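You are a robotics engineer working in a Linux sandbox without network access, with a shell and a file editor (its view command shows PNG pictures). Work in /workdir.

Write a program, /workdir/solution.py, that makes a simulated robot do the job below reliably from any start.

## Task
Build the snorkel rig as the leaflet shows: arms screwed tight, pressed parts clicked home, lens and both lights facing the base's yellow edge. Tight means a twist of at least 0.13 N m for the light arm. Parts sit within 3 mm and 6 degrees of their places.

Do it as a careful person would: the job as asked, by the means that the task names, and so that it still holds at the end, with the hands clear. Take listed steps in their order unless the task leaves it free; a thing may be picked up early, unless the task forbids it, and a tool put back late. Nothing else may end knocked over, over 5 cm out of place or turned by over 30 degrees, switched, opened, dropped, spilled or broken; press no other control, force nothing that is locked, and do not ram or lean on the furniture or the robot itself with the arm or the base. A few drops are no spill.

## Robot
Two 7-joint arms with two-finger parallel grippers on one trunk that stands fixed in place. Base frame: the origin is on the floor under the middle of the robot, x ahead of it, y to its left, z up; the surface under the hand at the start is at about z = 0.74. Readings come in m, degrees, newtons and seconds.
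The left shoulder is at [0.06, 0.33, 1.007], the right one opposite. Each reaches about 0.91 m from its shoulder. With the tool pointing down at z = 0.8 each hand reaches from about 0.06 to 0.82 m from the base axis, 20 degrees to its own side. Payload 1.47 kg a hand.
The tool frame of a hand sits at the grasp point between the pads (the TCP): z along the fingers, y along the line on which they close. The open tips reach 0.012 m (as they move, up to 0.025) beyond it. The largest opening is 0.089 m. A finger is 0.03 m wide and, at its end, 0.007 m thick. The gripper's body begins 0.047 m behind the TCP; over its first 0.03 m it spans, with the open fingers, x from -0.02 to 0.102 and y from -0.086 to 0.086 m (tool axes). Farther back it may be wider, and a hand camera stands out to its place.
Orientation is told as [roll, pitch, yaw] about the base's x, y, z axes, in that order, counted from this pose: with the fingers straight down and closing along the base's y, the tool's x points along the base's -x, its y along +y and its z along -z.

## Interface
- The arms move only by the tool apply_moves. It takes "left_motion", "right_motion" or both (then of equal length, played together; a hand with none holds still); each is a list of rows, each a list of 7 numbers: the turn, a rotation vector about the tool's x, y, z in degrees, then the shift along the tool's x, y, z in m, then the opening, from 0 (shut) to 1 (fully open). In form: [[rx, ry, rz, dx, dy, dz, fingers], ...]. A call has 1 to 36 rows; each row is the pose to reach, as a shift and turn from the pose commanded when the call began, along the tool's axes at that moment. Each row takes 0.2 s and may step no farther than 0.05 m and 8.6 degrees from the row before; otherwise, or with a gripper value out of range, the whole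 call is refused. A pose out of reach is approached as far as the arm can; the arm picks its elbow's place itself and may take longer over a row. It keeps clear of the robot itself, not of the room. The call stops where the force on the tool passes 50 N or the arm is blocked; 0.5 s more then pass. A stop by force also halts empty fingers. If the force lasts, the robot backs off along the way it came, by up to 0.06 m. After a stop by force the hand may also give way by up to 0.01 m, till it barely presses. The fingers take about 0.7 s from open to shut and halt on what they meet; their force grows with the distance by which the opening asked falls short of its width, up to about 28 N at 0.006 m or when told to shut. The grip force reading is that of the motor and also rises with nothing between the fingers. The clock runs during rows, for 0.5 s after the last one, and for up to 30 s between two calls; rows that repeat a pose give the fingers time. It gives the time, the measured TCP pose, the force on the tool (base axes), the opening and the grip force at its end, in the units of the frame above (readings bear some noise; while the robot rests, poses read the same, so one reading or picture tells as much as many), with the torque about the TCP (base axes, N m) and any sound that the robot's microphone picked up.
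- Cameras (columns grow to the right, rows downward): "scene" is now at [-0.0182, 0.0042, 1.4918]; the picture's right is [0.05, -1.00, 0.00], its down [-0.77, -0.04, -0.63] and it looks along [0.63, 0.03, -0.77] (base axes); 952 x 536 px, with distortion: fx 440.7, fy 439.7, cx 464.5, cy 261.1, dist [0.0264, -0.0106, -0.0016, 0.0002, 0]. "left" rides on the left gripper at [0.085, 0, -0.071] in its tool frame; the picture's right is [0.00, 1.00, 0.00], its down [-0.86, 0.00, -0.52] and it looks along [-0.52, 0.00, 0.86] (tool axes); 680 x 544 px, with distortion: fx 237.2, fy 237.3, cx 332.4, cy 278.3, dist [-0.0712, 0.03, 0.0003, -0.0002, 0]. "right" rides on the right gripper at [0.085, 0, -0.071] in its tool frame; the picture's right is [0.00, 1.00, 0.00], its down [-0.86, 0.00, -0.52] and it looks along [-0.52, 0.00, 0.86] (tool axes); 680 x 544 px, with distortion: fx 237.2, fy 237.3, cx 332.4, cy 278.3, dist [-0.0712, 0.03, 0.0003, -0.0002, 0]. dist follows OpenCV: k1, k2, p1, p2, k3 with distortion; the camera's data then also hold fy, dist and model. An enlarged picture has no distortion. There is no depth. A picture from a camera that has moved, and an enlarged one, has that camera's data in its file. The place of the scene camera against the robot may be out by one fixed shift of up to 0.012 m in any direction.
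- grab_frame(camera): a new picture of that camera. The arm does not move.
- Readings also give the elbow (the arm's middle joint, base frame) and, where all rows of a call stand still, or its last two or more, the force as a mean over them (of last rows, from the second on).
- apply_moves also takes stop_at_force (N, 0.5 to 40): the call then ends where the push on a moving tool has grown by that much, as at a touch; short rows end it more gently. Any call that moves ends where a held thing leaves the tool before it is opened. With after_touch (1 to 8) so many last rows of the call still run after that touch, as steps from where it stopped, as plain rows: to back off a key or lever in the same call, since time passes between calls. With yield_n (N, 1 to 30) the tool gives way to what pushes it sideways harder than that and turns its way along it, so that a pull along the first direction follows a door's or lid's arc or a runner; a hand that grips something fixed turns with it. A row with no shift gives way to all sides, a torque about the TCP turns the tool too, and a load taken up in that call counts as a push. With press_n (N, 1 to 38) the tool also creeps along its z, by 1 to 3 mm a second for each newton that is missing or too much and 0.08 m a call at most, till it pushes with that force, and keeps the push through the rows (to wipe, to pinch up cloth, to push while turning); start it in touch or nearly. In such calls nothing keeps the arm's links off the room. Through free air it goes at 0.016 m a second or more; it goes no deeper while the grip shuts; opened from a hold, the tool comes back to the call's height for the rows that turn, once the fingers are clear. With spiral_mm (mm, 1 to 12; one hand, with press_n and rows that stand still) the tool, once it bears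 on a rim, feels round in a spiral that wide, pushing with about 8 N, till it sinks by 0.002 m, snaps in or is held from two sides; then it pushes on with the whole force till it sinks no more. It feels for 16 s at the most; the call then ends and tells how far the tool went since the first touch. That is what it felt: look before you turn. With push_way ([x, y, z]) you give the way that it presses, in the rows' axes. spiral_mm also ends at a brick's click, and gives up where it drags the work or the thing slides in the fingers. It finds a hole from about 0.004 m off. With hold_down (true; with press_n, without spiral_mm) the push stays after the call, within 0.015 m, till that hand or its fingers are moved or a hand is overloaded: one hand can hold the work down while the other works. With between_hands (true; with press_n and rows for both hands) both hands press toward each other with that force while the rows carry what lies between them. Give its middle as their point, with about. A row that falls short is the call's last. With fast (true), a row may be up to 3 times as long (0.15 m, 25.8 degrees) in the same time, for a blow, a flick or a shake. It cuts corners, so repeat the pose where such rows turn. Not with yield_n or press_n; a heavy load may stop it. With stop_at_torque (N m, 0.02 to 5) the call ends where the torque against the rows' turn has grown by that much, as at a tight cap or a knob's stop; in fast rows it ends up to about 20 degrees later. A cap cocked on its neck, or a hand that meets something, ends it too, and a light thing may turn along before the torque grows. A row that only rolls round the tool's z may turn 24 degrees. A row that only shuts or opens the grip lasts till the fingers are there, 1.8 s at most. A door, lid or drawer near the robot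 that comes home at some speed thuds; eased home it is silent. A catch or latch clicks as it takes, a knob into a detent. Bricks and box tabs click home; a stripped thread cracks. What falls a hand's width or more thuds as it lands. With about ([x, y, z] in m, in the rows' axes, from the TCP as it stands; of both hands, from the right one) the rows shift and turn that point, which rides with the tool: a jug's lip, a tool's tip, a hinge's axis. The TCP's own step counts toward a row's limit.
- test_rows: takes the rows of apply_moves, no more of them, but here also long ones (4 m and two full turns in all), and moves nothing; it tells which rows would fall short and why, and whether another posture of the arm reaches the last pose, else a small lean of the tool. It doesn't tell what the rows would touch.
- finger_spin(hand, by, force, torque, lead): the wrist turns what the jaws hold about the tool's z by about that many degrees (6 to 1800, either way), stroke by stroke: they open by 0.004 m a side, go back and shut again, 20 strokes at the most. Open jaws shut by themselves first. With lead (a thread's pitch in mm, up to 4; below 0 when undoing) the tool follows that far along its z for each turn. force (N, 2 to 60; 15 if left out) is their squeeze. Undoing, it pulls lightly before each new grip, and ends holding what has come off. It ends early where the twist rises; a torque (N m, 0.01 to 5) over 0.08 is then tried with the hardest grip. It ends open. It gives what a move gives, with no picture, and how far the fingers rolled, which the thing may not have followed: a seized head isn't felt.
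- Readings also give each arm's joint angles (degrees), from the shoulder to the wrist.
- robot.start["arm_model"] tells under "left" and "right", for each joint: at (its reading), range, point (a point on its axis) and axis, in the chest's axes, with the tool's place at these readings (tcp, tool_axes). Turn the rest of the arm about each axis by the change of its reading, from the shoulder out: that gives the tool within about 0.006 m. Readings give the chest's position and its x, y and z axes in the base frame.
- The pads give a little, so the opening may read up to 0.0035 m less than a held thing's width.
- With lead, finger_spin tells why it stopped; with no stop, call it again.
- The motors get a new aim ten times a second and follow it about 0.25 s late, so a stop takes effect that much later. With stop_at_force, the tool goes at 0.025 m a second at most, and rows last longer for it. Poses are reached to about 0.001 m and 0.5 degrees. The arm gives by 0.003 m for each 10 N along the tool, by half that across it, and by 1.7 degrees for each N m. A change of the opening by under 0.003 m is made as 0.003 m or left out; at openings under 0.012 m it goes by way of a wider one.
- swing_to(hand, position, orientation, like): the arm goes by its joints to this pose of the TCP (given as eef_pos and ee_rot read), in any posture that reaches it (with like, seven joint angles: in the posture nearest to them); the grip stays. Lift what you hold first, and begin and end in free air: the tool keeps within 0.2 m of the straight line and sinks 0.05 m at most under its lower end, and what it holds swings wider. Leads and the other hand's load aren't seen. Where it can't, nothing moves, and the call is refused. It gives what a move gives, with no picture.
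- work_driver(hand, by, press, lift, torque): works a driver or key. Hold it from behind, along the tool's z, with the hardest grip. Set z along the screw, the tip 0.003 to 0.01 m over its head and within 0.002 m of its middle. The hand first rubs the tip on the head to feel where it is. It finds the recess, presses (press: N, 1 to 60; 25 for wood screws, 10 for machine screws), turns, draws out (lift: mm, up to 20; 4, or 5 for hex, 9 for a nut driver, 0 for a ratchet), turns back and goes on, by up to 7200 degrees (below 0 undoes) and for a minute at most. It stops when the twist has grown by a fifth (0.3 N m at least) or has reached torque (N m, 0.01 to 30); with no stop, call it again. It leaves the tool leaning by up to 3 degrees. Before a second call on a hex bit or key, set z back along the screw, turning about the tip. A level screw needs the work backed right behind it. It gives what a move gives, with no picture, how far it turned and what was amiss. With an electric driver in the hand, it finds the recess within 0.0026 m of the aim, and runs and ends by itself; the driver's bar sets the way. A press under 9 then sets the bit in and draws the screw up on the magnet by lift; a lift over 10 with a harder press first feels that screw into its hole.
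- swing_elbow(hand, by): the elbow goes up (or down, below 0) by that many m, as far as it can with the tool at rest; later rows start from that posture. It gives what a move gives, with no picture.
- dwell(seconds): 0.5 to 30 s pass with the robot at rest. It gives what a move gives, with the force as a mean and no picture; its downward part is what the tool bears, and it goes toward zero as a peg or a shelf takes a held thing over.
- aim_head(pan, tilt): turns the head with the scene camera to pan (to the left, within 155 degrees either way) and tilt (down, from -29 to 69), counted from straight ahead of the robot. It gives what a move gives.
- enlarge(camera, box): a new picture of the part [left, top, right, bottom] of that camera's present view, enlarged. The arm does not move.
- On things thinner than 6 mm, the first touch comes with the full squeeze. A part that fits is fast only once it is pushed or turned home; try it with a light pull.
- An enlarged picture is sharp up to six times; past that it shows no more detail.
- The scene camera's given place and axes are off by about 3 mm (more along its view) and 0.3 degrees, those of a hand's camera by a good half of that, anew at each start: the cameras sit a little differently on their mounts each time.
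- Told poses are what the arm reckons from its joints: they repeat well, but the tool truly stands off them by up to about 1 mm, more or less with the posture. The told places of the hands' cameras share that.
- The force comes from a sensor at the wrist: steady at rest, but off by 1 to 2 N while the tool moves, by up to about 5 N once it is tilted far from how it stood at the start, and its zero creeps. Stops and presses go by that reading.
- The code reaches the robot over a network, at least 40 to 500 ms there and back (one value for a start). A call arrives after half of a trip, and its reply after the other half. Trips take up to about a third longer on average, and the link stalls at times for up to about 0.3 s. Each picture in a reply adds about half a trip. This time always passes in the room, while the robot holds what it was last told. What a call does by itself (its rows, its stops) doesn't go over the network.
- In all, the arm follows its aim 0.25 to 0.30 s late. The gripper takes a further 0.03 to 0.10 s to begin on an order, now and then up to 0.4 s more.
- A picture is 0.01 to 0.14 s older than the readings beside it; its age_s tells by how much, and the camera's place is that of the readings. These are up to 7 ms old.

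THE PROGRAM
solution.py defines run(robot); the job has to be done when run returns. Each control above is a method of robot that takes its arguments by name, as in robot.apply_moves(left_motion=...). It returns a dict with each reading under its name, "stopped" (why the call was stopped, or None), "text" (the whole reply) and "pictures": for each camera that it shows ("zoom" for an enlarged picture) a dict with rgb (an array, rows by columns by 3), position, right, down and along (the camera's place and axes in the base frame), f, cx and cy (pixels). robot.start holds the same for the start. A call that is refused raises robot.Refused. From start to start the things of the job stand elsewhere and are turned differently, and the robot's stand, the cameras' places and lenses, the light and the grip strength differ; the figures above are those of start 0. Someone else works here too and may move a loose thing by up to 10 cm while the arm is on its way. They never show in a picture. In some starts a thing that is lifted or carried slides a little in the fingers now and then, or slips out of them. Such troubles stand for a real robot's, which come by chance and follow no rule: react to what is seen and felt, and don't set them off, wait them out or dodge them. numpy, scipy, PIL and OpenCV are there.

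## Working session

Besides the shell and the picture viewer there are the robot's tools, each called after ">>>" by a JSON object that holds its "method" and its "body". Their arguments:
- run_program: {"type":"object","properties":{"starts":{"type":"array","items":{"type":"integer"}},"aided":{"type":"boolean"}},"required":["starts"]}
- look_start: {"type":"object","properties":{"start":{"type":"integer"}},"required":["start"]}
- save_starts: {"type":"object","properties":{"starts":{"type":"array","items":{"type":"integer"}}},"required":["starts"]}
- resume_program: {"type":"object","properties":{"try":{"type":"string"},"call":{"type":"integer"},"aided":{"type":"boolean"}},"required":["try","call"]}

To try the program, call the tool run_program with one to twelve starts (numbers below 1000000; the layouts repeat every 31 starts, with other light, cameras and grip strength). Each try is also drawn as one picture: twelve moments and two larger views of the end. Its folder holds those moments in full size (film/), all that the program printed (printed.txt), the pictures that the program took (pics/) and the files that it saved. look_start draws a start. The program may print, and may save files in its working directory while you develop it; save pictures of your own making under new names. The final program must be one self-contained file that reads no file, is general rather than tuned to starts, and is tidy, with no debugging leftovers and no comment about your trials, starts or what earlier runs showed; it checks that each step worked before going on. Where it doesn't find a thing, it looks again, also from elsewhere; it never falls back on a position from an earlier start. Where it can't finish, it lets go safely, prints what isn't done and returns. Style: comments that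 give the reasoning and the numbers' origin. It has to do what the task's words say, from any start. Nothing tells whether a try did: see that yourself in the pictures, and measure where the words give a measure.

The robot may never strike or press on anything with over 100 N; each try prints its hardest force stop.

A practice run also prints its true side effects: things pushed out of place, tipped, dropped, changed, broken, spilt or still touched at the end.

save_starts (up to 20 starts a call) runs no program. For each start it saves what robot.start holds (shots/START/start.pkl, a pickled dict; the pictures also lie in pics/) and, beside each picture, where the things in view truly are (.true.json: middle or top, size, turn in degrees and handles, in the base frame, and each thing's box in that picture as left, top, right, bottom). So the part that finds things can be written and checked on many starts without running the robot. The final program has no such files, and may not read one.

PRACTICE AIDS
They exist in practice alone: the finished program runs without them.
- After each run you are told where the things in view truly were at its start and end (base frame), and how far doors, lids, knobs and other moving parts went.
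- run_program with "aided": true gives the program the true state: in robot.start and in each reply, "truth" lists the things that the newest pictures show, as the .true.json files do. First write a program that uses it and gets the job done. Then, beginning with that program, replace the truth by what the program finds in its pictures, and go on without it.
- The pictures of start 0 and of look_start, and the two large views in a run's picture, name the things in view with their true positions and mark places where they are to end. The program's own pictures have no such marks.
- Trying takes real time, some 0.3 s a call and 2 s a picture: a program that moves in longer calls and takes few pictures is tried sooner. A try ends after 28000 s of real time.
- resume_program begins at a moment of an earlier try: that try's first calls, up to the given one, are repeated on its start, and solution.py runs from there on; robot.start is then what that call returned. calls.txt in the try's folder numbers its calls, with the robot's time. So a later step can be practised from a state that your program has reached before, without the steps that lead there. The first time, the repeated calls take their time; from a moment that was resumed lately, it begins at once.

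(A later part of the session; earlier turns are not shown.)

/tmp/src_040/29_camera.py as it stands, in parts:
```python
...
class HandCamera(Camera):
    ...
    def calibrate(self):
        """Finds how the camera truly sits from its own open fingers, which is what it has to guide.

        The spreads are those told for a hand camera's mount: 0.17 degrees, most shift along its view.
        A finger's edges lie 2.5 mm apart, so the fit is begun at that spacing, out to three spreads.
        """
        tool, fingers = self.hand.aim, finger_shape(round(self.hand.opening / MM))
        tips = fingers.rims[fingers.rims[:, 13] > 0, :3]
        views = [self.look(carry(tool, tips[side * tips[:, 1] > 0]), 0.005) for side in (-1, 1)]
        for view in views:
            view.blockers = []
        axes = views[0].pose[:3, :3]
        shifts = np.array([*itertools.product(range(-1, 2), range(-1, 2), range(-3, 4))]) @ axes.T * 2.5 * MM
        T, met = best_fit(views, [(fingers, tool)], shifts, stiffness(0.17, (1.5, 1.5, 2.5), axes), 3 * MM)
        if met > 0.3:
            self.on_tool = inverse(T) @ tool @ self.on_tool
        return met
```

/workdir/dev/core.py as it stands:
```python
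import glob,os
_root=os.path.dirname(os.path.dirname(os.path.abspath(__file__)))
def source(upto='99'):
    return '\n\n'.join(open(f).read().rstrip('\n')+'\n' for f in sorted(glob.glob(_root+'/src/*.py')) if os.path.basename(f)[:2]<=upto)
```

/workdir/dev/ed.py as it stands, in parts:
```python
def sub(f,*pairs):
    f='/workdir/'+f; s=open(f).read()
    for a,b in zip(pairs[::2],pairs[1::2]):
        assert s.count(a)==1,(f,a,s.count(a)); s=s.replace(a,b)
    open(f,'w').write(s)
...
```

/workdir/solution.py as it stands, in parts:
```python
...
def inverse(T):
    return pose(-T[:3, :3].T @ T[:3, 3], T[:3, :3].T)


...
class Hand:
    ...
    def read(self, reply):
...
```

```bash
cd /workdir && W=190 dev/lg 040_start188 | awk -F'c' '$1>=1020 && $1<=1190' | head -100
```

```text
1020c458 route light 0.2s l50(2.3)d16w62 l30(2.6)d16w62
1026c461 NEAR l wrist off 63 gap 150 [798 383 807]y163l[-14 -48] [-56 78 63 86 -96 16 25]
1026c461 go l [797 383 806]y163l[-15 -48] 6s 
1026c462 inspect light l [879.6 355.8 751.1]y-17.7l80.2 d[-1 -0.7 -0.4]r[-0.2 -0.2 -1.3] 0.91 n1 #109
1030c463 NEAR l wrist off 76 gap 132 [812 379 793]y162l[-16 -48] [-53 82 63 82 -92 15 18]
1032c465 inspect light l d[0 0 -0.1]r[0 -0.1 -0.1] 0.81 n2 #110
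1047c470 go l [601 180 1021]y94l[30 2] 5s 
1047c473 SLID hold light w62.1 d[-4.2 0.2 9.3]r[-1 -46.5 -0.3] [0.49 0.94] #111
1047c473 rig d[1 -0.4 0 ]r[0 -0.2 -0.1] met0.77/7 #112
1047c473 mouth arm d[-0.8 -0.5 -0.3]r[0 0 0] met0.86 #113
1053c475 go l [600 193 1033]y93l[-16 -2] 5s 
1053c478 hold light w62.1 d[0 0 0]r[0.2 -0.1 0 ] [0.95] #114
1053c478 rig d[0.4 0.2 0 ]r[0 0 0.2] met0.68/7 #115
1053c478 mouth arm d[-0.8 -0.4 -0.1]r[0 0 0] met0.81 #116
1060c480 apply l d[0.3 -0.8 1.2] F[0.7, -2.9, -0.2] Tz-0.01 w62.1 FORCE 
1061c481 apply l d[0.4 -1.2 0.8] F[-0.1, -2.2, 3.0] Tz-0.02 w62.1 
1062c482 apply l d[0.8 -2.2 -1.5] F[0.5, -2.3, 4.7] Tz-0.01 w62.1 
1063c483 apply l d[1 -2.3 -1.5] F[-1.6, 0.5, 10.0] Tz-0.03 w62.1 
1064c484 apply l d[0.8 -2.3 -1.5] F[-0.6, 1.0, 12.9] Tz-0.02 w62.1 
1066c485 apply l d[0.8 -2.3 -1.6] F[-1.2, 1.9, 17.1] Tz-0.03 w62.1 
1066c486 apply l d[0.9 -2.4 -1.7] F[-1.9, 2.8, 21.3] Tz-0.03 w62.1 
1068c487 apply l d[1.2 -3.1 -3.8] F[-1.4, 2.7, 23.5] Tz-0.04 w62.1 
1069c488 apply l d[1 -2.9 -3.8] F[3.5, -3.1, 11.8] Tz0.01 w62.1 
1070c489 apply l d[0.6 -2.4 -3.9] F[2.7, -3.8, 3.3] Tz0.0 w62.1 
1071c490 apply l d[0.8 -2.5 -3.9] F[1.3, -2.9, 0.6] Tz-0.01 w62.1 
1072c491 apply l d[0.8 -2.5 -3.8] F[1.1, -3.3, -2.3] Tz0.0 w62.1 
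1073c492 apply l d[0.6 -1.4 -0.6] F[0.5, -0.5, -1.1] Tz-0.02 w62.1 
1073c492 STUCK
1076c495 go l [600 192 1033]y93l[-17 -2] 1s 
1076c498 hold light w62.1 d[-0.8 0.5 -0.5]r[-0.1 0 0.8] [0.89] #117
1076c498 rig d[-1.5 1.2 0.3]r[0.1 0.3 0 ] met0.67/7 #118
1076c498 mouth arm d[-0.8 -0.4 0 ]r[0 0 0] met0.80 #119
1083c500 apply l d[0.1 -0.7 -1.8] F[0.4, -1.2, 0.8] Tz0.0 w62.1 
1084c501 apply l d[0.2 -1.9 -2.9] F[-0.2, -2.2, 3.1] Tz0.01 w62.1 
1085c502 apply l d[0.2 -2.1 -4.1] F[-1.1, -1.5, 6.7] Tz-0.01 w62.1 
1086c503 apply l d[0.3 -2.3 -4.1] F[-2.9, 1.1, 11.5] Tz0.0 w62.1 
1088c504 apply l d[0.1 -2.3 -4.2] F[-1.8, 2.0, 15.7] Tz0.0 w62.1 
1088c505 apply l d[0.1 -2.3 -4.2] F[-2.0, 2.2, 18.7] Tz0.0 w62.1 
1090c506 apply l d[-0.2 -2.4 -4.7] F[-2.6, 2.8, 22.4] Tz-0.02 w62.1 
1091c507 apply l d[0 -3 -6.6] F[-1.7, 1.8, 23.6] Tz-0.02 w62.1 
1092c508 apply l d[-0.2 -3 -6.7] F[3.3, -2.5, 11.5] Tz0.02 w62.1 
1093c509 apply l d[-0.5 -2.7 -6.7] F[3.1, -4.7, 4.3] Tz0.0 w62.1 
1094c510 apply l d[-0.5 -2.8 -6.6] F[2.4, -4.7, 0.1] Tz0.0 w62.1 
1095c511 apply l d[-0.5 -2.8 -6.5] F[2.0, -5.2, -2.7] Tz0.0 w62.1 
1096c512 apply l d[-0.7 -2.8 -6 ] F[0.8, -3.9, -2.9] Tz0.0 w62.1 
1097c513 apply l d[0.1 -1.9 -2.4] F[0.0, -0.3, -1.3] Tz-0.01 w62.1 
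1097c513 STUCK
1099c514 TROUBLE the light doesn't go in
1099c514 ===== light [-100 0 207.5] cpu228
1104c516 go l [398 -196 820]y120l[-14 -9] 5s 
1104c517 hold light w62.1 d[0.8 -0.5 -2.6]r[-0.2 0 -0.4] [0.89 0.95] #120
1113c524 inspect light l [403.9 -210.8 751.6]y-59.0l79.9 d[-7.3 8.5 -7.1]r[-68.9 -40.6 0.8] 0.92 n1 #121
1119c526 STUDY light
1124c529 go r [351 -211 855]y-158l[0 0] 5s 
1124c530 inspect light r [405.2 -208.1 752.3]y-59.6l79.9 d[1.4 2.7 0.7]r[0.1 0 -0.3] 0.9 n1 #122
1136c534 go l [356 -214 856]y32l[0 0] 12s 
1136c535 inspect light l [405.4 -208.6 749.9]y-57.4l80.0 d[-0.5 -0.8 -2.5]r[-0.1 0 2 ] 0.74 n2 #123
1136c535 ROUTE light 0.3s l0(0.5)d16w62 l0(0.6)d16w62 r40(1.4)d16w62 r40(2.9)d16w62
1154c538 go l [594 537 831]y-126l[0 0] 17s 
1154c539 inspect light l [576.4 511.8 750.6]y-125.3l80.1 d[-1.4 -2.2 -0.8]r[0 0.1 -0.2] 0.96 n1 #124
1160c542 inspect light l d[0.4 0.3 0.7]r[0.2 -0.1 -0.1] 0.95 n2 #125
1166c545 ROUTE light held 0.3s l0(0.6)d16w62 r40(1.4)d16w62 r40(2.9)d16w62
1171c547 go l [400 94 796]y90l[0 0] 5s 
1171c548 hold light w62.1 d[-0.2 0 0.9]r[0.2 -0.1 0.2] [0.95 0.97] #126
1180c555 inspect light l [400.2 122.6 751.6]y90.7l80.0 d[-0.1 0.3 0.2]r[0 -0.1 0 ] 0.96 n1 #127
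1180c555 route light 0.3s r40(1.4)d16w62 r40(2.9)d16w62
```

```bash
cd /workdir && sed -n 1,170p src/15_parts.py; cat src/20_fit.py
```

```text
# ----------------------------------------------------------------------------------------------
# The parts of the kit
#
# Sizes are in mm, measured on the kit with the hand cameras. Each part's frame stands on its
# bottom with z up, x along the base and -y toward the yellow edge, as the leaflet has it.
# ----------------------------------------------------------------------------------------------

# Hue and its tolerance (degrees), then the ranges of saturation and value, measured on the kit
# with each camera's colours scaled so that the green table reads TABLE_RGB. The greys have no hue:
# they are told from the table by their tint and from each other mostly by their outlines.
TABLE_RGB = np.array([146.0, 160.0, 140.0])
COLOURS = {
    "orange": (24, 7, (0.80, 1.0), (0.15, 1.0)),
    "wood": (26, 7, (0.45, 0.76), (0.15, 0.8)),
    "red": (4, 11, (0.45, 1.0), (0.15, 1.0)),
    "yellow": (47, 7, (0.50, 1.0), (0.25, 1.0)),
    "green": (78, 18, (0.46, 1.0), (0.10, 1.0)),
    "teal": (173, 18, (0.38, 1.0), (0.10, 0.8)),
    "blue": (213, 12, (0.45, 1.0), (0.10, 1.0)),
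    "purple": (280, 18, (0.27, 1.0), (0.10, 0.9)),
    "black": (0, 180, (0.0, 1.0), (0.0, 0.20)),
    "slate": (0, 180, (0.0, 0.25), (0.08, 0.40)),
    "steel": (0, 180, (0.0, 0.24), (0.2, 1.0)),
    "clear": (0, 180, (0.0, 0.16), (0.28, 0.65)),
    "white": (0, 180, (0.0, 0.17), (0.36, 1.0)),
}
COLOUR_INDEX = {name: i for i, name in enumerate(COLOURS)}


def base_shape(s):
    s.box((-125, 125), (-40, 40), (0, 10), "slate", 1.5).box((-70, 70), (-42, -35.5), (4.7, 10.2), "yellow", 0.3)
    for side in (-1, 1):
        s.rod(5, (10, 100), "steel", (100 * side, 0, 0)).rod(4, (100, 114), "steel", (100 * side, 0, 0), chamfer=1.15)
        s.box((44.2 * side, 47.2 * side), (-20.2, 20.2), (8, 17), "steel", 0.3)
    s.box((-47.2, 47.2), (20.2, 23.2), (8, 17), "steel", 0.3)
    for x in ((-47.2, -32.5), (16.5, 47.2)):
        s.box(x, (-23.2, -20.2), (8, 17), "steel", 0.3)


def housing_shape(s):
    for side in (-1, 1):
        s.box((-43, 43), (19 * side, 15.8 * side), (0, 42), "clear", 0.4)
        s.box((43 * side, 39.8 * side), (-15.8, 15.8), (0, 42), "clear", 0.4)
        s.box((-8 + 21.4 * side, -8 + 19.2 * side), (-32, -19), (0, 30), "black", 0.3)
        for y in ((-32, -29.6), (-23.6, -19)):
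            s.box((-8 + 14.5 * side, -8 + 19.2 * side), y, (0, 30), "black", 0.3)
    s.box((23.85, 26.5), (-15.8, 15.8), (3.2, 40), "clear", 0.4)
    s.box((-39.8, 39.8), (-15.8, 15.8), (0, 3.2), "clear", weight=0)
    s.box((-27.2, 11.2), (-32, -19), (0, 3.2), "black", 0.3)
    s.rod(14.2, (-23.5, -19), None, (-8, 0, 21), axis=1, weight=0.3)


def camera_shape(s):
    s.box((-31, 31), (-12.1, 15), (0, 52), "white", 2.9)
    s.rod(5, (51, 52.4), "red", (18, 1.5, 0)).rod(11.3, (-14.6, -11), "black", (1.5, 0, 20), axis=1)
    s.box((-25, 25), (14, 15.2), (8, 44), "black", weight=0.3)


def cartridge_shape(s):
    s.box((-6, 6), (-14.5, 14.5), (0, 52), "purple", 1.2)


def lid_shape(s):
    s.box((-46.7, 46.7), (-22.7, 22.7), (0, 22.8), "teal", 1.0)
    s.box((-21.5, 21.5), (-11.6, 11.6), (22, 25.7), "black", 0.3)


def filter_shape(s):
    s.box((-17.5, 17.5), (-2.55, 2.55), (0, 35.3), "red", 0.5).box((-10.5, 10.5), (-2.45, 2.45), (34.5, 68), "red", 0.5)


def grip_shape(s):
    s.turned([(0, 0), (13.6, 0), (15, 1.4), (15, 84.6), (5.4, 84.6), (0, 84.6)], "blue")


def bar_shape(s):
    s.box((-116, 116), (-14, 14), (0, 8), "steel", 0.7).rod(4.9, (8, 17), "steel", chamfer=0.8)
    for x in (-100, 100):
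        s.rod(5.9, (7.9, 8.05), None, (x, 0, 0))


def arm_shape(s):
    s.rod(13, (0, 15.5)).rod(7.87, (15.5, 103.1), "black").rod(5, (103.1, 114.2), "steel", chamfer=1.2)


def float_shape(s):
    s.turned([(0, 0), (22, 0), (23, 1), (23, 41), (22, 42), (9.8, 42), (8.6, 40.8), (0, 40.8)], "orange")


def level_shape(s):
    s.rod(13.1, (0, 6.6), "black").rod(13, (6.6, 14.9), "green")
    s.rod(13.1, (14.9, 16.4), chamfer=0.7).rod(11, (16.3, 16.5), "green")


def light_shape(s):
    barrel = [(0, -30.5), (14.4, -30.5), (16, -29), (16, 28), (13, 31), (0, 31)]
    s.turned(barrel, "yellow", (0, 0, 29), axis=1).rod(16.4, (-29, -16), "black", (0, 0, 29), axis=1)
    s.turned([(0, 0), (10.1, 0), (11, 0.9), (11, 20), (0, 20)], "black").rod(5.3, (-0.05, 0.1))


def stand_shape(s):
    s.box((-35, 35), (-25, 25), (0, 16), "wood", 0.5)


def board_shape(s):
    s.box((-70, 70), (-98, 98), (0, 12), "wood", 1.0)


def rest_shape(s):
    s.box((-59, 59), (-11, 11), (0, 4), "wood")
    for x in (-65, 65):
        s.box((x - 6, x + 6), (-25, 25), (0, 14), "wood", 0.5)


def leaflet_shape(s):
    s.box((-212.5, 212.5), (0, 3), (0, 303), "white")
    for depth in (15, 40, 70, 100):  # the wedge that it leans on, in steps
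        s.box((-210, 210), (3, depth), (0.6 * depth, 300 - 1.73 * depth), weight=0)


def tip_reach(width):
    """How far the fingertips stand beyond the TCP at an opening, as felt on the table."""
    return np.interp(width / MM, (30, 45, 60, 75, 89), (24.6, 23.4, 21, 17.2, 12)) * MM


@functools.cache
def finger_shape(opening):
    """Both fingers in the tool frame at an opening in whole mm, as the hand cameras show them on average:
    pad, plate and rib, whose edges are exact, and the links behind them, which only hide things."""
    half, tip = opening / 2, tip_reach(opening * MM) / MM - 1.4

    def build(s):
        for side in (-1, 1):
            s.box((-14.5, 14.8), (side * half, side * (half + 2.6)), (tip - 36, tip + 0.1), None, 0.3)
            s.box((-14.7, 15.3), (side * (half + 2.4), side * (half + 7.6)), (tip - 39, tip - 0.1), None, 0.5)
            s.box((-8, 8.2), (side * (half + 7), side * (half + 13.7)), (tip - 39, tip - 6), None, 0.3)
            s.box((-15, 15), (side * (half + 2), side * (half + 40)), (tip - 70, tip - 32), weight=0)
    return Shape(build, 1.0)


@functools.cache
def gripper_shape(opening):
    """The room that a hand takes up in its tool frame at an opening in whole mm, measured in the head camera.

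    All but the fingers is drawn some 5 mm too large, since it is known less well.
    """
    half, tip = opening / 2, tip_reach(opening * MM) / MM
    elbow, elbow_z = 57 + 0.41 * opening, -33 - 0.33 * opening

    def build(s):
        for side in (-1, 1):
            s.box((-15, 15), (side * half, side * (half + 7.5)), (tip - 39, tip))
            s.box((-8, 8), (side * (half + 7), side * (half + 13.5)), (tip - 55, tip - 8))
            s.box((-15, 15), (side * half, side * (half + 17)), (tip - 58, tip - 37))
            s.box((-12, 12), (side * (half + 15), side * (half + elbow + 15) / 2), (-90, tip - 42))
            s.box((-12, 12), (side * 40, side * elbow), (-100, (tip - 42 + elbow_z) / 2))
        s.box((-30, 30), (-55, 55), (-80, -44)).box((-59, 42), (-55, 55), (-135, -75))
        s.box((68, 114), (-20, 20), (-105, -55)).box((30, 95), (-20, 20), (-128, -85))
        s.rod(60, (-310, -130))
    return Shape(build, 200.0)


X, Y, Z = np.eye(3)
BLOCK_SIDES = (Y, -Y, X, -X, Z)
DEPTHS = np.array([5.5, 8.5, 11.5, 16, 22, 30, 42]) * MM  # how far the tips may pass over a face
HAND_EYE = np.array([0.085, 0, -0.071])  # a hand's camera in its tool frame, by the robot's description


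def resting(down):
    """The rotation that lays a part with this direction of its own pointing down."""
# ----------------------------------------------------------------------------------------------
# Pictures, and fitting a shape's edges to them
# ----------------------------------------------------------------------------------------------

def sample(image, uv):
    """Bilinear values of an image at an (..., 2) array of pixel places."""
    flat = np.asarray(uv, np.float32).reshape(-1, 2)
    n = len(flat)
    padded = np.zeros((max(1, -(-n // 1024)) * 1024, 2), np.float32)
    padded[:n] = flat
    values = cv2.remap(image, padded.reshape(-1, 1024, 2), None, cv2.INTER_LINEAR, borderMode=cv2.BORDER_REPLICATE)
    return values.reshape(len(padded), *image.shape[2:])[:n].reshape(*np.shape(uv)[:-1], *image.shape[2:])


class View:
    """One picture with its camera, at its told pose unless a better one is known."""

    def __init__(self, picture, where=None, blockers=()):
        self.rgb = np.ascontiguousarray(picture["rgb"])
        self.size = np.array(self.rgb.shape[1::-1])
        axes = np.array([picture["right"], picture["down"], picture["along"]], float).T
        told = pose(picture["position"], Rotation.from_matrix(axes).as_matrix())
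        self.focal = np.array([picture["f"], picture.get("fy", picture["f"])], float)
        self.centre = np.array([picture["cx"], picture["cy"]], float)
        self.dist = np.array(picture["dist"], float) if picture.get("dist") is not None else None
        self.place(told if where is None else where, blockers)
        self.smooth = cv2.GaussianBlur(self.rgb.astype(np.float32), (0, 0), 0.8)

    def place(self, where, blockers=()):
        """Sets the camera's pose, and the (shape, pose) pairs that stand in its way."""
        self.pose, self.eye, self.blockers = where, where[:3, 3], list(blockers)
        return self

    def narrowed(self, share):
        """This view for a thing that is squeezed to a share of its width from left and right."""
        view = copy.copy(self)
        view.focal = self.focal * (share, 1)
        return view

    def depth(self, points):
        return (points - self.eye) @ self.pose[:3, 2]

    def project(self, points):
        local = (points - self.eye) @ self.pose[:3, :3]
        xy = local[..., :2] / np.maximum(local[..., 2:], 1e-3)
        if self.dist is not None:
            k1, k2, p1, p2, k3 = self.dist
            x, y = xy[..., 0], xy[..., 1]
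            r2 = x * x + y * y
            k = 1 + r2 * (k1 + np.minimum(r2, 4) * (k2 + r2 * k3))
            xy = np.stack([x * k + 2 * p1 * x * y + p2 * (r2 + 2 * x * x),
                           y * k + p1 * (r2 + 2 * y * y) + 2 * p2 * x * y], -1)
        return xy * self.focal + self.centre

    def on_level(self, uv, z):
        """Where the rays through these pixels meet the level plane at height z."""
        xy = (np.asarray(uv, float).reshape(-1, 2) - self.centre) / self.focal
        if self.dist is not None:
            xy = cv2.undistortPoints(xy[:, None], np.eye(3), self.dist)[:, 0]
        ray = np.c_[xy, np.ones(len(xy))] @ self.pose[:3, :3].T
        return self.eye + ray * ((z - self.eye[2]) / np.minimum(ray[:, 2:], -1e-3))

    def inside(self, uv, margin=2):
        return ((uv > margin) & (uv < self.size - 1 - margin)).all(-1)

    def shows(self, points, others=()):
        """Which points are in the frame and behind neither the hand nor the other things."""
        shown = self.inside(self.project(points)) & (self.depth(points) > 0.02)
        shown[shown] = ~hidden_by([*self.blockers, *others], points[shown], self.eye)
        return shown

    def metres_per_pixel(self, point):
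        return self.depth(point) / self.focal[1]

    def edges_of(self, shape, T, others=(), zone=None):
        """The shape's edge samples in sight: points, tangents, weights and outward ways (base frame).

        With a zone, (centres, radius), only those that lie in it.
        """
        points, along, weight, out = shape.seen_edges(carry(inverse(T), self.eye))
        points, along, out = carry(T, points), along @ T[:3, :3].T, out @ T[:3, :3].T
        # An edge seen end-on is too short in the picture to be measured.
        weight = weight * (1 - (along * unit(self.eye - points)).sum(1) ** 2)
        keep = weight > 0.03
        if zone:
            keep &= np.linalg.norm(points[:, None] - zone[0], axis=2).min(1) < zone[1]
        keep[keep] = self.shows(points[keep], others)
        return points[keep], along[keep], weight[keep], out[keep]

    def measure(self, points, along, reach):
        """Looks across each edge sample, reach metres to either side, for the edge in the picture.

        Gives the way across (base frame), how far along it the edge lies, and how clear it is (0..1).
        """
        across = unit(np.cross(along, points - self.eye))
        uv = self.project(points)
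        tangent = unit(self.project(points + along * 1e-4) - uv)
        normal = np.c_[-tangent[:, 1], tangent[:, 0]]
        gain = ((self.project(points + across * 1e-4) - uv) * normal).sum(1) / 1e-4
        across, gain = across * np.sign(gain)[:, None], np.abs(gain)
        span = max(reach * np.median(gain), 2.0)
        stride = max(1.0, span / 14)
        steps = np.arange(-int(span / stride) - 2, int(span / stride) + 3) * stride
        line = uv[:, None] + steps[None, :, None] * normal[:, None]
        profile = sum(sample(self.smooth, line + k * tangent[:, None]) for k in (-3, -1.5, 0, 1.5, 3)) / 5
        change = (profile[:, 2:] - profile[:, :-2]) * self.inside(line[:, 1:-1], 1)[..., None]
        slope = np.linalg.norm(change, axis=2)
        left, mid, right = slope[:, :-2], slope[:, 1:-1], slope[:, 2:]
        # Contrast is a ratio, so that edges count alike in light and shade; the 20 keeps the grain in black
        # places from passing for edges. 0.05 is above the grain and the soft rim of a shadow.
        contrast = np.linalg.norm(change[:, 1:-1] / (profile[:, 2:-2] + 20), axis=2)
        clear = np.where((mid >= left) & (mid > right) & (contrast > 0.05), contrast / (contrast + 0.15), 0)
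        best = (clear * np.exp(-(steps[2:-2] / span) ** 2)).argmax(1)
        left, mid, right, clear = (a[np.arange(len(best)), best] for a in (left, mid, right, clear))
        offset = steps[2:-2][best] + stride * 0.5 * (left - right) / np.minimum(left - 2 * mid + right, -1e-6)
        return across, np.where(clear > 0, offset / gain, 0), clear


def stiffness(degrees, millimetres, axes=np.eye(3)):
    """What is known beforehand about a pose: its spreads about and along three axes, as a weight matrix."""
    spread = np.r_[np.radians(np.broadcast_to(degrees, 3)), np.broadcast_to(millimetres, 3) * MM]
    frame = np.kron(np.eye(2), axes)
    return frame @ np.diag(spread ** -2.0) @ frame.T


def edge_rows(view, things, reach, about, others, zone):
    """Least-squares rows for a common small move of some (shape, pose) pairs, from one view."""
    found = [view.edges_of(*thing, [*others, *things[:i], *things[i + 1:]], zone) for i, thing in enumerate(things)]
    points, along, weight, _ = (np.concatenate(column) for column in zip(*found))
    if len(points) < 6:
        return np.zeros((0, 6)), np.zeros(0), np.zeros(0), np.zeros(0)
    across, miss, clear = view.measure(points, along, reach)
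    noise = max(0.1 * MM, 0.4 * view.metres_per_pixel(points.mean(0)))
    # Errors along one edge go together, so a view counts as some 40 readings however many samples it has.
    worth = weight * min(1.0, 40 / weight.sum()) / noise ** 2
    return np.c_[np.cross(points - about, across), across], miss, worth, clear


def robust_step(J, miss, worth, reach, known, drift):
    """Least squares with a prior, in which edges that miss by much of the reach soon stop counting."""
    delta = np.zeros(J.shape[1])
    for _ in range(4):
        w = worth / (1 + ((miss - J @ delta) / (0.35 * reach)) ** 2) ** 2
        delta = np.linalg.solve(J.T @ (J * w[:, None]) + known, J.T @ (w * miss) - known @ drift)
    return delta


def fit(views, things, known, reach=3 * MM, others=(), prior=None, zone=None):
    """Moves the (shape, pose) pairs as one body till their edges lie on those in the views.

    Gives the first one's pose and the share of the edges in sight that were met.
    """
    shape, T = things[0]
    prior = T if prior is None else prior
    riders = [(s, inverse(T) @ P) for s, P in things]
    about = zone[0].mean(0) if zone else carry(prior, shape.middle)
    finest = max(0.5 * MM, 1.5 * min(view.metres_per_pixel(about) for view in views))
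    met = 0.0
    for reach in [*np.geomspace(max(reach, finest), finest, 5), finest]:
        rows = [edge_rows(view, [(s, T @ P) for s, P in riders], reach, about, others, zone) for view in views]
        J, miss, worth, clear = (np.concatenate(column) for column in zip(*rows))
        if len(miss) == 0:
            return T, 0.0
        delta = robust_step(J, miss, worth * clear, reach, known, offset_from(T, prior, about))
        T = nudged(T, delta, about)
        met = np.average((clear > 0) * np.exp(-((miss - J @ delta) / (0.7 * finest)) ** 2), weights=worth)
    return T, met


def best_fit(views, things, shifts, known, reach, others=()):
    """The fit that meets most edges, of those that begin with the things shifted by each of these."""
    return max((fit(views, [(shape, shifted(T, by)) for shape, T in things], known, reach, others) for by in shifts),
               key=second)
```

```bash
cd /workdir && cat src/25_find.py; cat dev/mkexp.py
```

```text
# ----------------------------------------------------------------------------------------------
# Finding things in a picture
# ----------------------------------------------------------------------------------------------

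TABLE_Z = 0.74
EDGE_WAYS = 8
RIVALLED = 0.35  # the most that a pixel counts for one thing where a known other would look the same


def soft_range(values, low, high, softness):
    return np.clip(np.minimum(values - low, high - values) / softness + 1, 0, 1)


def level_grid(x, y, step, z=TABLE_Z):
    return np.stack(np.meshgrid(np.arange(*x, step), np.arange(*y, step), [z], indexing="ij"), -1)[:, :, 0]


def table_colour(view):
    """The table's colour in this camera, from the brighter half of what lies in front of the robot."""
    points = level_grid((0.33, 0.75), (-0.45, 0.45), 0.01).reshape(-1, 3)
    rgb = sample(view.rgb, view.project(points[view.shows(points)])).astype(float)
    rgb = rgb[(rgb[:, 1] > 0.93 * rgb[:, 0]) & (rgb[:, 1] > 1.08 * rgb[:, 2]) & (rgb[:, 1] < 1.2 * rgb[:, 0])]
    return np.median(rgb[rgb[:, 1] >= np.median(rgb[:, 1])], axis=0)


class Finder:
    """Colour and edge maps of one view, and the search for a kind of thing in them."""

    def __init__(self, view, table_rgb, centre, grain=2 * MM):
        """The maps are as coarse as grain at the centre; the edge fit then uses every pixel."""
        self.view = view
        self.scale = min(1.0, view.metres_per_pixel(centre) / grain)
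        self.pixel = view.metres_per_pixel(centre) / self.scale
        rgb = cv2.resize(view.rgb, None, fx=self.scale, fy=self.scale, interpolation=cv2.INTER_AREA)
        rgb = cv2.GaussianBlur(rgb * (TABLE_RGB / table_rgb).astype(np.float32), (0, 0), 0.6)
        self.size = np.array(rgb.shape[1::-1])
        self.glare = soft_range((rgb * table_rgb / TABLE_RGB).min(2), 235, 255, 30).astype(np.float32)

        # The lamps differ in tint and light some places more, so the table's own look is followed from place to place.
        log = np.log(rgb + 6) - np.log(TABLE_RGB + 6).astype(np.float32)
        tint, drift = log - log[..., 1:2], np.zeros(3, np.float32)
        lit = soft_range(log[..., 1], -1.3, 0.45, 0.15)
        for tolerance in (0.09, 0.06, 0.05):
            weight = (lit * np.exp(-(np.linalg.norm(tint - drift, axis=2) / tolerance) ** 2))[..., None]
            box = (2 * int(0.1 / self.pixel) + 1,) * 2
            usual = cv2.blur(log * weight, box) / (cv2.blur(weight, box)[..., None] + 0.08)
            drift = usual - usual[..., 1:2]
        self.table = lit * soft_range(np.linalg.norm(tint - drift, axis=2), 0, 0.045, 0.03)

        evened = rgb * np.exp(-drift - np.maximum(usual[..., 1:2], 0)) / 255
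        hue, saturation, value = cv2.split(cv2.cvtColor(np.clip(evened, 0, 1), cv2.COLOR_RGB2HSV))
        maps = [soft_range(wrapped(hue - h), -spread, spread, 6) * soft_range(saturation, *s, 0.1)
                * soft_range(value, *v, 0.08) * (1 - self.table) for h, spread, s, v in COLOURS.values()]
        self.dull = soft_range(saturation, 0, 0.25, 0.1) * soft_range(value, 0.12, 0.45, 0.08)
        dx, dy = (cv2.Sobel(np.log(rgb + 20), cv2.CV_32F, *way) / 4 for way in ((1, 0), (0, 1)))
        strength = np.sqrt((dx * dx + dy * dy).sum(2)) + 1e-6
        clear = np.clip((strength - 0.06) / 0.15, 0, 1)
        for angle in np.arange(EDGE_WAYS) * np.pi / EDGE_WAYS:
            square = np.linalg.norm(dx * np.cos(angle) + dy * np.sin(angle), axis=2) / strength
            maps.append(cv2.GaussianBlur(clear * square ** 6, (0, 0), 0.8) * 1.2)
        self.maps = np.array(maps, np.float32)

    def place(self, points):
        return (self.view.project(points) + 0.5) * self.scale - 0.5

    def bare(self, points):
        """Which of these points of the table are seen as such."""
        return (sample(self.table, self.place(points)) > 0.5) & self.view.inside(self.view.project(points))

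    def outline(self, things):
        """The pixels that these (shape, pose) pairs cover."""
        mask = np.zeros(self.size[::-1], np.uint8)
        for shape, T in things:
            points = carry(T, shape.rims[:, :3])
            ahead = self.view.depth(points) > 0.02
            uv = np.clip(self.place(points), -3000, 3000).round().astype(np.int32)
            for n in np.unique(shape.rims[ahead, 14]):
                cv2.fillConvexPoly(mask, cv2.convexHull(uv[ahead & (shape.rims[:, 14] == n)]), 1)
        return mask > 0

    def rivals(self, kind, known):
        """The pixels of known things that could be taken for this kind."""
        index, grey = COLOUR_INDEX[kind.colour], COLOURS[kind.colour][1] == 180
        alike = [(shape, T) for shape, T in known if index in shape.colours or shape.top > 0.2
                 or grey and COLOUR_INDEX["wood"] not in shape.colours]
        return self.outline([*alike, *self.view.blockers])

    def table_top(self, rim):
        """The pixels of the table top, short of its rim by some 8 mm."""
        mask = np.zeros(self.size[::-1], np.uint8)
        border = np.vstack([np.linspace(a, b, 40) for a, b in zip(rim, np.roll(rim, 1, 0))])
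        border = np.clip(self.place(np.c_[border, np.full(len(border), TABLE_Z)]), -3000, 3000)
        cv2.fillConvexPoly(mask, cv2.convexHull(border.astype(np.int32)), 1)
        return cv2.erode(mask, np.ones((9, 9))) > 0

    def strays(self, known, rim):
        """For each patch on the table that no known thing explains, largest first, the room that it may fill."""
        explained = cv2.dilate(self.outline([*known, *self.view.blockers]).astype(np.uint8), np.ones((7, 7))) > 0
        odd = ((self.table < 0.5) & self.table_top(rim) & ~explained).astype(np.uint8)
        _, labels = cv2.connectedComponents(cv2.morphologyEx(odd, cv2.MORPH_OPEN, np.ones((5, 5))))
        grid = level_grid(*zip(rim.min(0), rim.max(0)), 6 * MM).reshape(-1, 3)

        def label(points):
            u, v = np.clip(self.place(points).round().astype(int), 0, self.size - 1).T
            return labels[v, u]
        feet, heights = label(grid), np.arange(0, 0.09, 6 * MM)
        columns = {n: np.vstack([grid[feet == n] + z * UP for z in heights]) for n in set(feet) - {0}}
        return sorted((points[label(points) == n] for n, points in columns.items()), key=len, reverse=True)

    def seeds(self, kind, rivals, rim):
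        """Places on the table round which the kind's colour gathers, the likeliest first."""
        unclaimed = cv2.erode(np.uint8(~rivals), np.ones((5, 5)))
        colour = self.maps[COLOUR_INDEX[kind.colour]] * self.table_top(rim) * unclaimed
        density = cv2.GaussianBlur(colour, (0, 0), min(0.3 * kind.shape.radius, 0.04) / self.pixel)
        v, u = np.nonzero((density == cv2.dilate(density, np.ones((15, 15)))) & (density > 0.04))
        uv = (np.c_[u, v][np.argsort(-density[v, u])] + 0.5) / self.scale - 0.5
        places = []
        for place in self.view.on_level(uv, TABLE_Z + kind.shape.middle[2]) if len(uv) else []:
            if all(np.linalg.norm(place - other) > 0.02 for other in places):
                places.append(place)
        return places

    def sweep(self, kind, poses, radius, rivals):
        """Slides each pose over the table by up to radius; gives (score, pose) of each one's best place."""
        maps = np.where(rivals, np.minimum(self.maps, RIVALLED), self.maps)
        step = max(1.5 * self.pixel, radius / 16)
        shifts = level_grid(*[(-step * (radius // step), radius + 1e-6)] * 2, step, 0).reshape(-1, 3)
        shifts = shifts[np.linalg.norm(shifts, axis=1) <= radius]
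        results = []
        for T in poses:
            eye = carry(inverse(T), self.view.eye)
            edge, along, weight, _ = kind.rough.seen_edges(eye)
            skin, colour, facing = kind.rough.seen_skin(eye)
            points = carry(T, np.vstack([skin, edge]))
            uv = self.place(points)
            tangent = self.place(carry(T, edge + along * MM)) - uv[len(skin):]
            way = np.round(np.arctan2(tangent[:, 0], -tangent[:, 1]) * EDGE_WAYS / np.pi).astype(int) % EDGE_WAYS
            layer = np.r_[colour, len(COLOURS) + way]
            weight = weight * np.linalg.norm(tangent, axis=1)
            share = np.r_[0.45 * facing / facing.sum(), 0.55 * weight / weight.sum()]
            # Over so short a slide each sample's place in the picture moves as good as linearly.
            moves = [(self.place(points + way * 0.01) - uv) / 0.01 for way in (X, Y)]
            u, v = (np.clip(uv[:, i] + shifts[:, :1] * moves[0][:, i] + shifts[:, 1:2] * moves[1][:, i] + 0.5,
                            0, self.size[i] - 1).astype(int) for i in (0, 1))
            score = maps[layer, v, u] @ share
            results.append((score.max(), shifted(T, shifts[score.argmax()])))
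        return results

    def colours_at(self, points, colours, rivals=None):
        u, v = np.clip(self.place(points).round().astype(int), 0, self.size - 1).T
        return np.minimum(self.maps[colours, v, u], 1 if rivals is None else np.where(rivals[v, u], RIVALLED, 1))

    def score(self, kind, T, known, rivals=None):
        """How well the picture bears out the kind at this pose (0..1), and how much of it is in sight."""
        skin, colour, facing = kind.rough.seen_skin(carry(inverse(T), self.view.eye))
        skin = carry(T, skin)
        shown = self.view.shows(skin, known)
        points, along, weight, out = self.view.edges_of(kind.shape, T, known)
        if not shown.any() or len(points) < 6:
            return 0.0, 0.0
        in_sight, skin, colour, facing = facing[shown].sum() / facing.sum(), skin[shown], colour[shown], facing[shown]
        # A lamp's glare speaks neither for nor against a face's colour. Nor does a dull grey on glossy black,
        # or on a white side, which the table's green lights up.
        side = skin[:, 2] < carry(T, kind.rough.hull)[:, 2].max() - 3 * MM
        greying = (colour == COLOUR_INDEX["black"]) | side & (colour == COLOUR_INDEX["white"])
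        unsure = np.maximum(sample(self.glare, self.place(skin)), greying * sample(self.dull, self.place(skin)))
        right = np.maximum(self.colours_at(skin, colour, rivals), unsure / 2)
        # Each colour counts by the root of its area, since small marks tell a part's front from its back.
        # So does a red mark that shows where none should be.
        group = np.where(self.colours_at(skin, COLOUR_INDEX["red"]) > 0.9, COLOUR_INDEX["red"], colour)
        filled = np.average(right, weights=facing / np.sqrt(np.bincount(group, facing)[group]))
        tolerance = max(0.8 * MM, 1.5 * self.view.metres_per_pixel(points[0]))
        _, miss, clear = self.view.measure(points, along, 1.5 * tolerance)
        met = np.average((clear > 0) * np.exp(-(miss / tolerance) ** 2), weights=weight)
        # A wrong guess inside a larger patch gives itself away by the colour that runs on past its outline.
        beyond = (points + 2.5 * self.pixel * out)[out.any(1)]
        free = self.view.shows(beyond + 0.2 * unit(beyond - self.view.eye), [(kind.shape, T), *known])
        spill = self.colours_at(beyond[free], COLOUR_INDEX[kind.colour]).sum() / max(len(beyond), 1)
        return np.sqrt(met * filled) * (1 - spill), in_sight

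    def rating(self, kind, T, known, rivals=None):
        """The score, marked down where less than half of the thing is in sight."""
        score, in_sight = self.score(kind, T, known, rivals)
        return score * min(1.0, in_sight / 0.5)

    def search(self, kind, poses, radius, rivals):
        """The three best poses near these that differ by 20 degrees or more."""
        picks = []
        for _, T in sorted(self.sweep(kind, poses, radius, rivals), key=first, reverse=True):
            if len(picks) < 3 and all(angle_between(T, other) > 20 for other in picks):
                picks.append(T)
        return picks
import sys; sys.path.insert(0,'/workdir/dev')
import core
extra=''.join(open(f).read()+'\n' for f in sys.argv[2:])
open('/workdir/solution.py','w').write(core.source(sys.argv[1])+'\n'+extra)
```

```bash
cd /workdir && grep -n "calibrate" -B1 -A3 dev/trace.py | head -20; python3 - <<'E'
exec(open('/workdir/dev/ed.py').read())
sub('src/29_camera.py', """            self.on_tool = inverse(T) @ tool @ self.on_tool
        return met
""", """            self.on_tool = inverse(T) @ tool @ self.on_tool
""")
E
python3 dev/mkexp.py 99 && python3 dev/names.py -u; wc solution.py; awk 'length>120' solution.py | wc -l
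grep -nE "open\(|pickle|print\(|import |truth|TODO|DEBUG|trace|imwrite|save" solution.py; grep -niE "#.*(trial|start [0-9]|earlier run|last run|tried|test)" solution.py
grep -n -B3 "^# -----" solution.py | grep -v "^.*# " | head -50; tail -c 200 solution.py | cat -A | tail -6; python3 -m pyflakes solution.py 2>&1 | head; python3 -m pycodestyle --max-line-length=120 solution.py 2>&1 | head
```

```text
126-_wrap(Bench,'seek',lambda s,f,things,*a:(_tm.process_time(),[t.pose for t in things]),_a_seek)
127:_wrap(HandCamera,'calibrate',lambda s:s.on_tool,lambda s,c,r,e,*a:say('mount',s.name,fd(s.on_tool,c),round(r,2)))
128-def _fk(m,q):
129-    T=pose((0,0,1.007)); pts=[]
130-    for p,ax,at,a in zip(np.array(m['point']),np.array(m['axis']),m['at'],q):
unused ['run']
unused attrs []
  2650  18223 142113 solution.py
0
10:import contextlib
11:import copy
12:import functools
13:import itertools
14:import re
16:import cv2
17:import numpy as np
18:from scipy.spatial import cKDTree
19:from scipy.spatial.transform import Rotation
84:    return np.degrees(np.arccos(np.clip((np.trace(A[:3, :3].T @ B[:3, :3]) - 1) / 2, -1, 1)))
2643:            print(f"Stopped: {trouble}. Not mounted:", ", ".join(seat.kind.name for seat in seats if not seat.thing))
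2645:            print("The snorkel rig is built.")
1020:# are tried, at how many patches of the thing's colour, and how far round each (in the thing's radii).
19-from scipy.spatial.transform import Rotation
20-
21-
--
277-    return hidden
278-
279-
--
282-#
--
637-    ]
638-
639-
--
812-               key=second)
813-
814-
--
1006-        return picks
1007-
1008-
--
1330-        return score
1331-
1332-
--
1417-            self.on_tool = inverse(T) @ tool @ self.on_tool
1418-
1419-
--
1682-        return "torque" in str(reply["stopped"]), reply.get("fingers rolled", 0)
1683-
1684-
--
1926-        return False
1927-
1928-
            print("The snorkel rig is built.")$
$
$
def run(robot):$
    Builder(robot).build()$
$
python3.13: No module named pyflakes
python3.13: No module named pycodestyle
```

```bash
cd /workdir && sed -i "127s/,round(r,2)))/))/" dev/trace.py && sed -n 127p dev/trace.py && cat > dev/final <<'E'
#!/bin/bash
cd /workdir; python3 dev/mkexp.py 99; python3 - <<'P'
s=open('/workdir/solution.py').read().rstrip('\n')+'\n'
s=s.replace("import Rotation\n\n# ---","import Rotation\n\n\n# ---")
open('/workdir/solution.py','w').write(s)
P
E
chmod +x dev/final; dev/final; sed -n 1,30p solution.py; python3 -c "import ast;ast.parse(open('/workdir/solution.py').read())"; cp solution.py /tmp/final_041.py; rm -rf /tmp/src_041; cp -r src /tmp/src_041; md5sum solution.py
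```

```text
_wrap(HandCamera,'calibrate',lambda s:s.on_tool,lambda s,c,r,e,*a:say('mount',s.name,fd(s.on_tool,c)))
"""Builds the snorkel rig of the leaflet.

Each part is a solid model whose edges and colours are fitted to the pictures: first to the head
camera's, then to a hand camera's from close by. A planner picks the hand and the grasp that take a
part to its seat (by way of a rest on the table where it lies the wrong way up). The part is looked
at in the jaws, let down by touch, then pressed or screwed home, and looked at again before the next.
Lengths are in m, angles in degrees and forces in N unless a comment says otherwise.
"""

import contextlib
import copy
import functools
import itertools
import re

import cv2
import numpy as np
from scipy.spatial import cKDTree
from scipy.spatial.transform import Rotation


# ----------------------------------------------------------------------------------------------
# Rigid poses and shapes
# ----------------------------------------------------------------------------------------------

MM = 1e-3
UP = np.array([0.0, 0.0, 1.0])


def unit(v):
75d3ab4b17896e535225acdbf76bc875  solution.py
```

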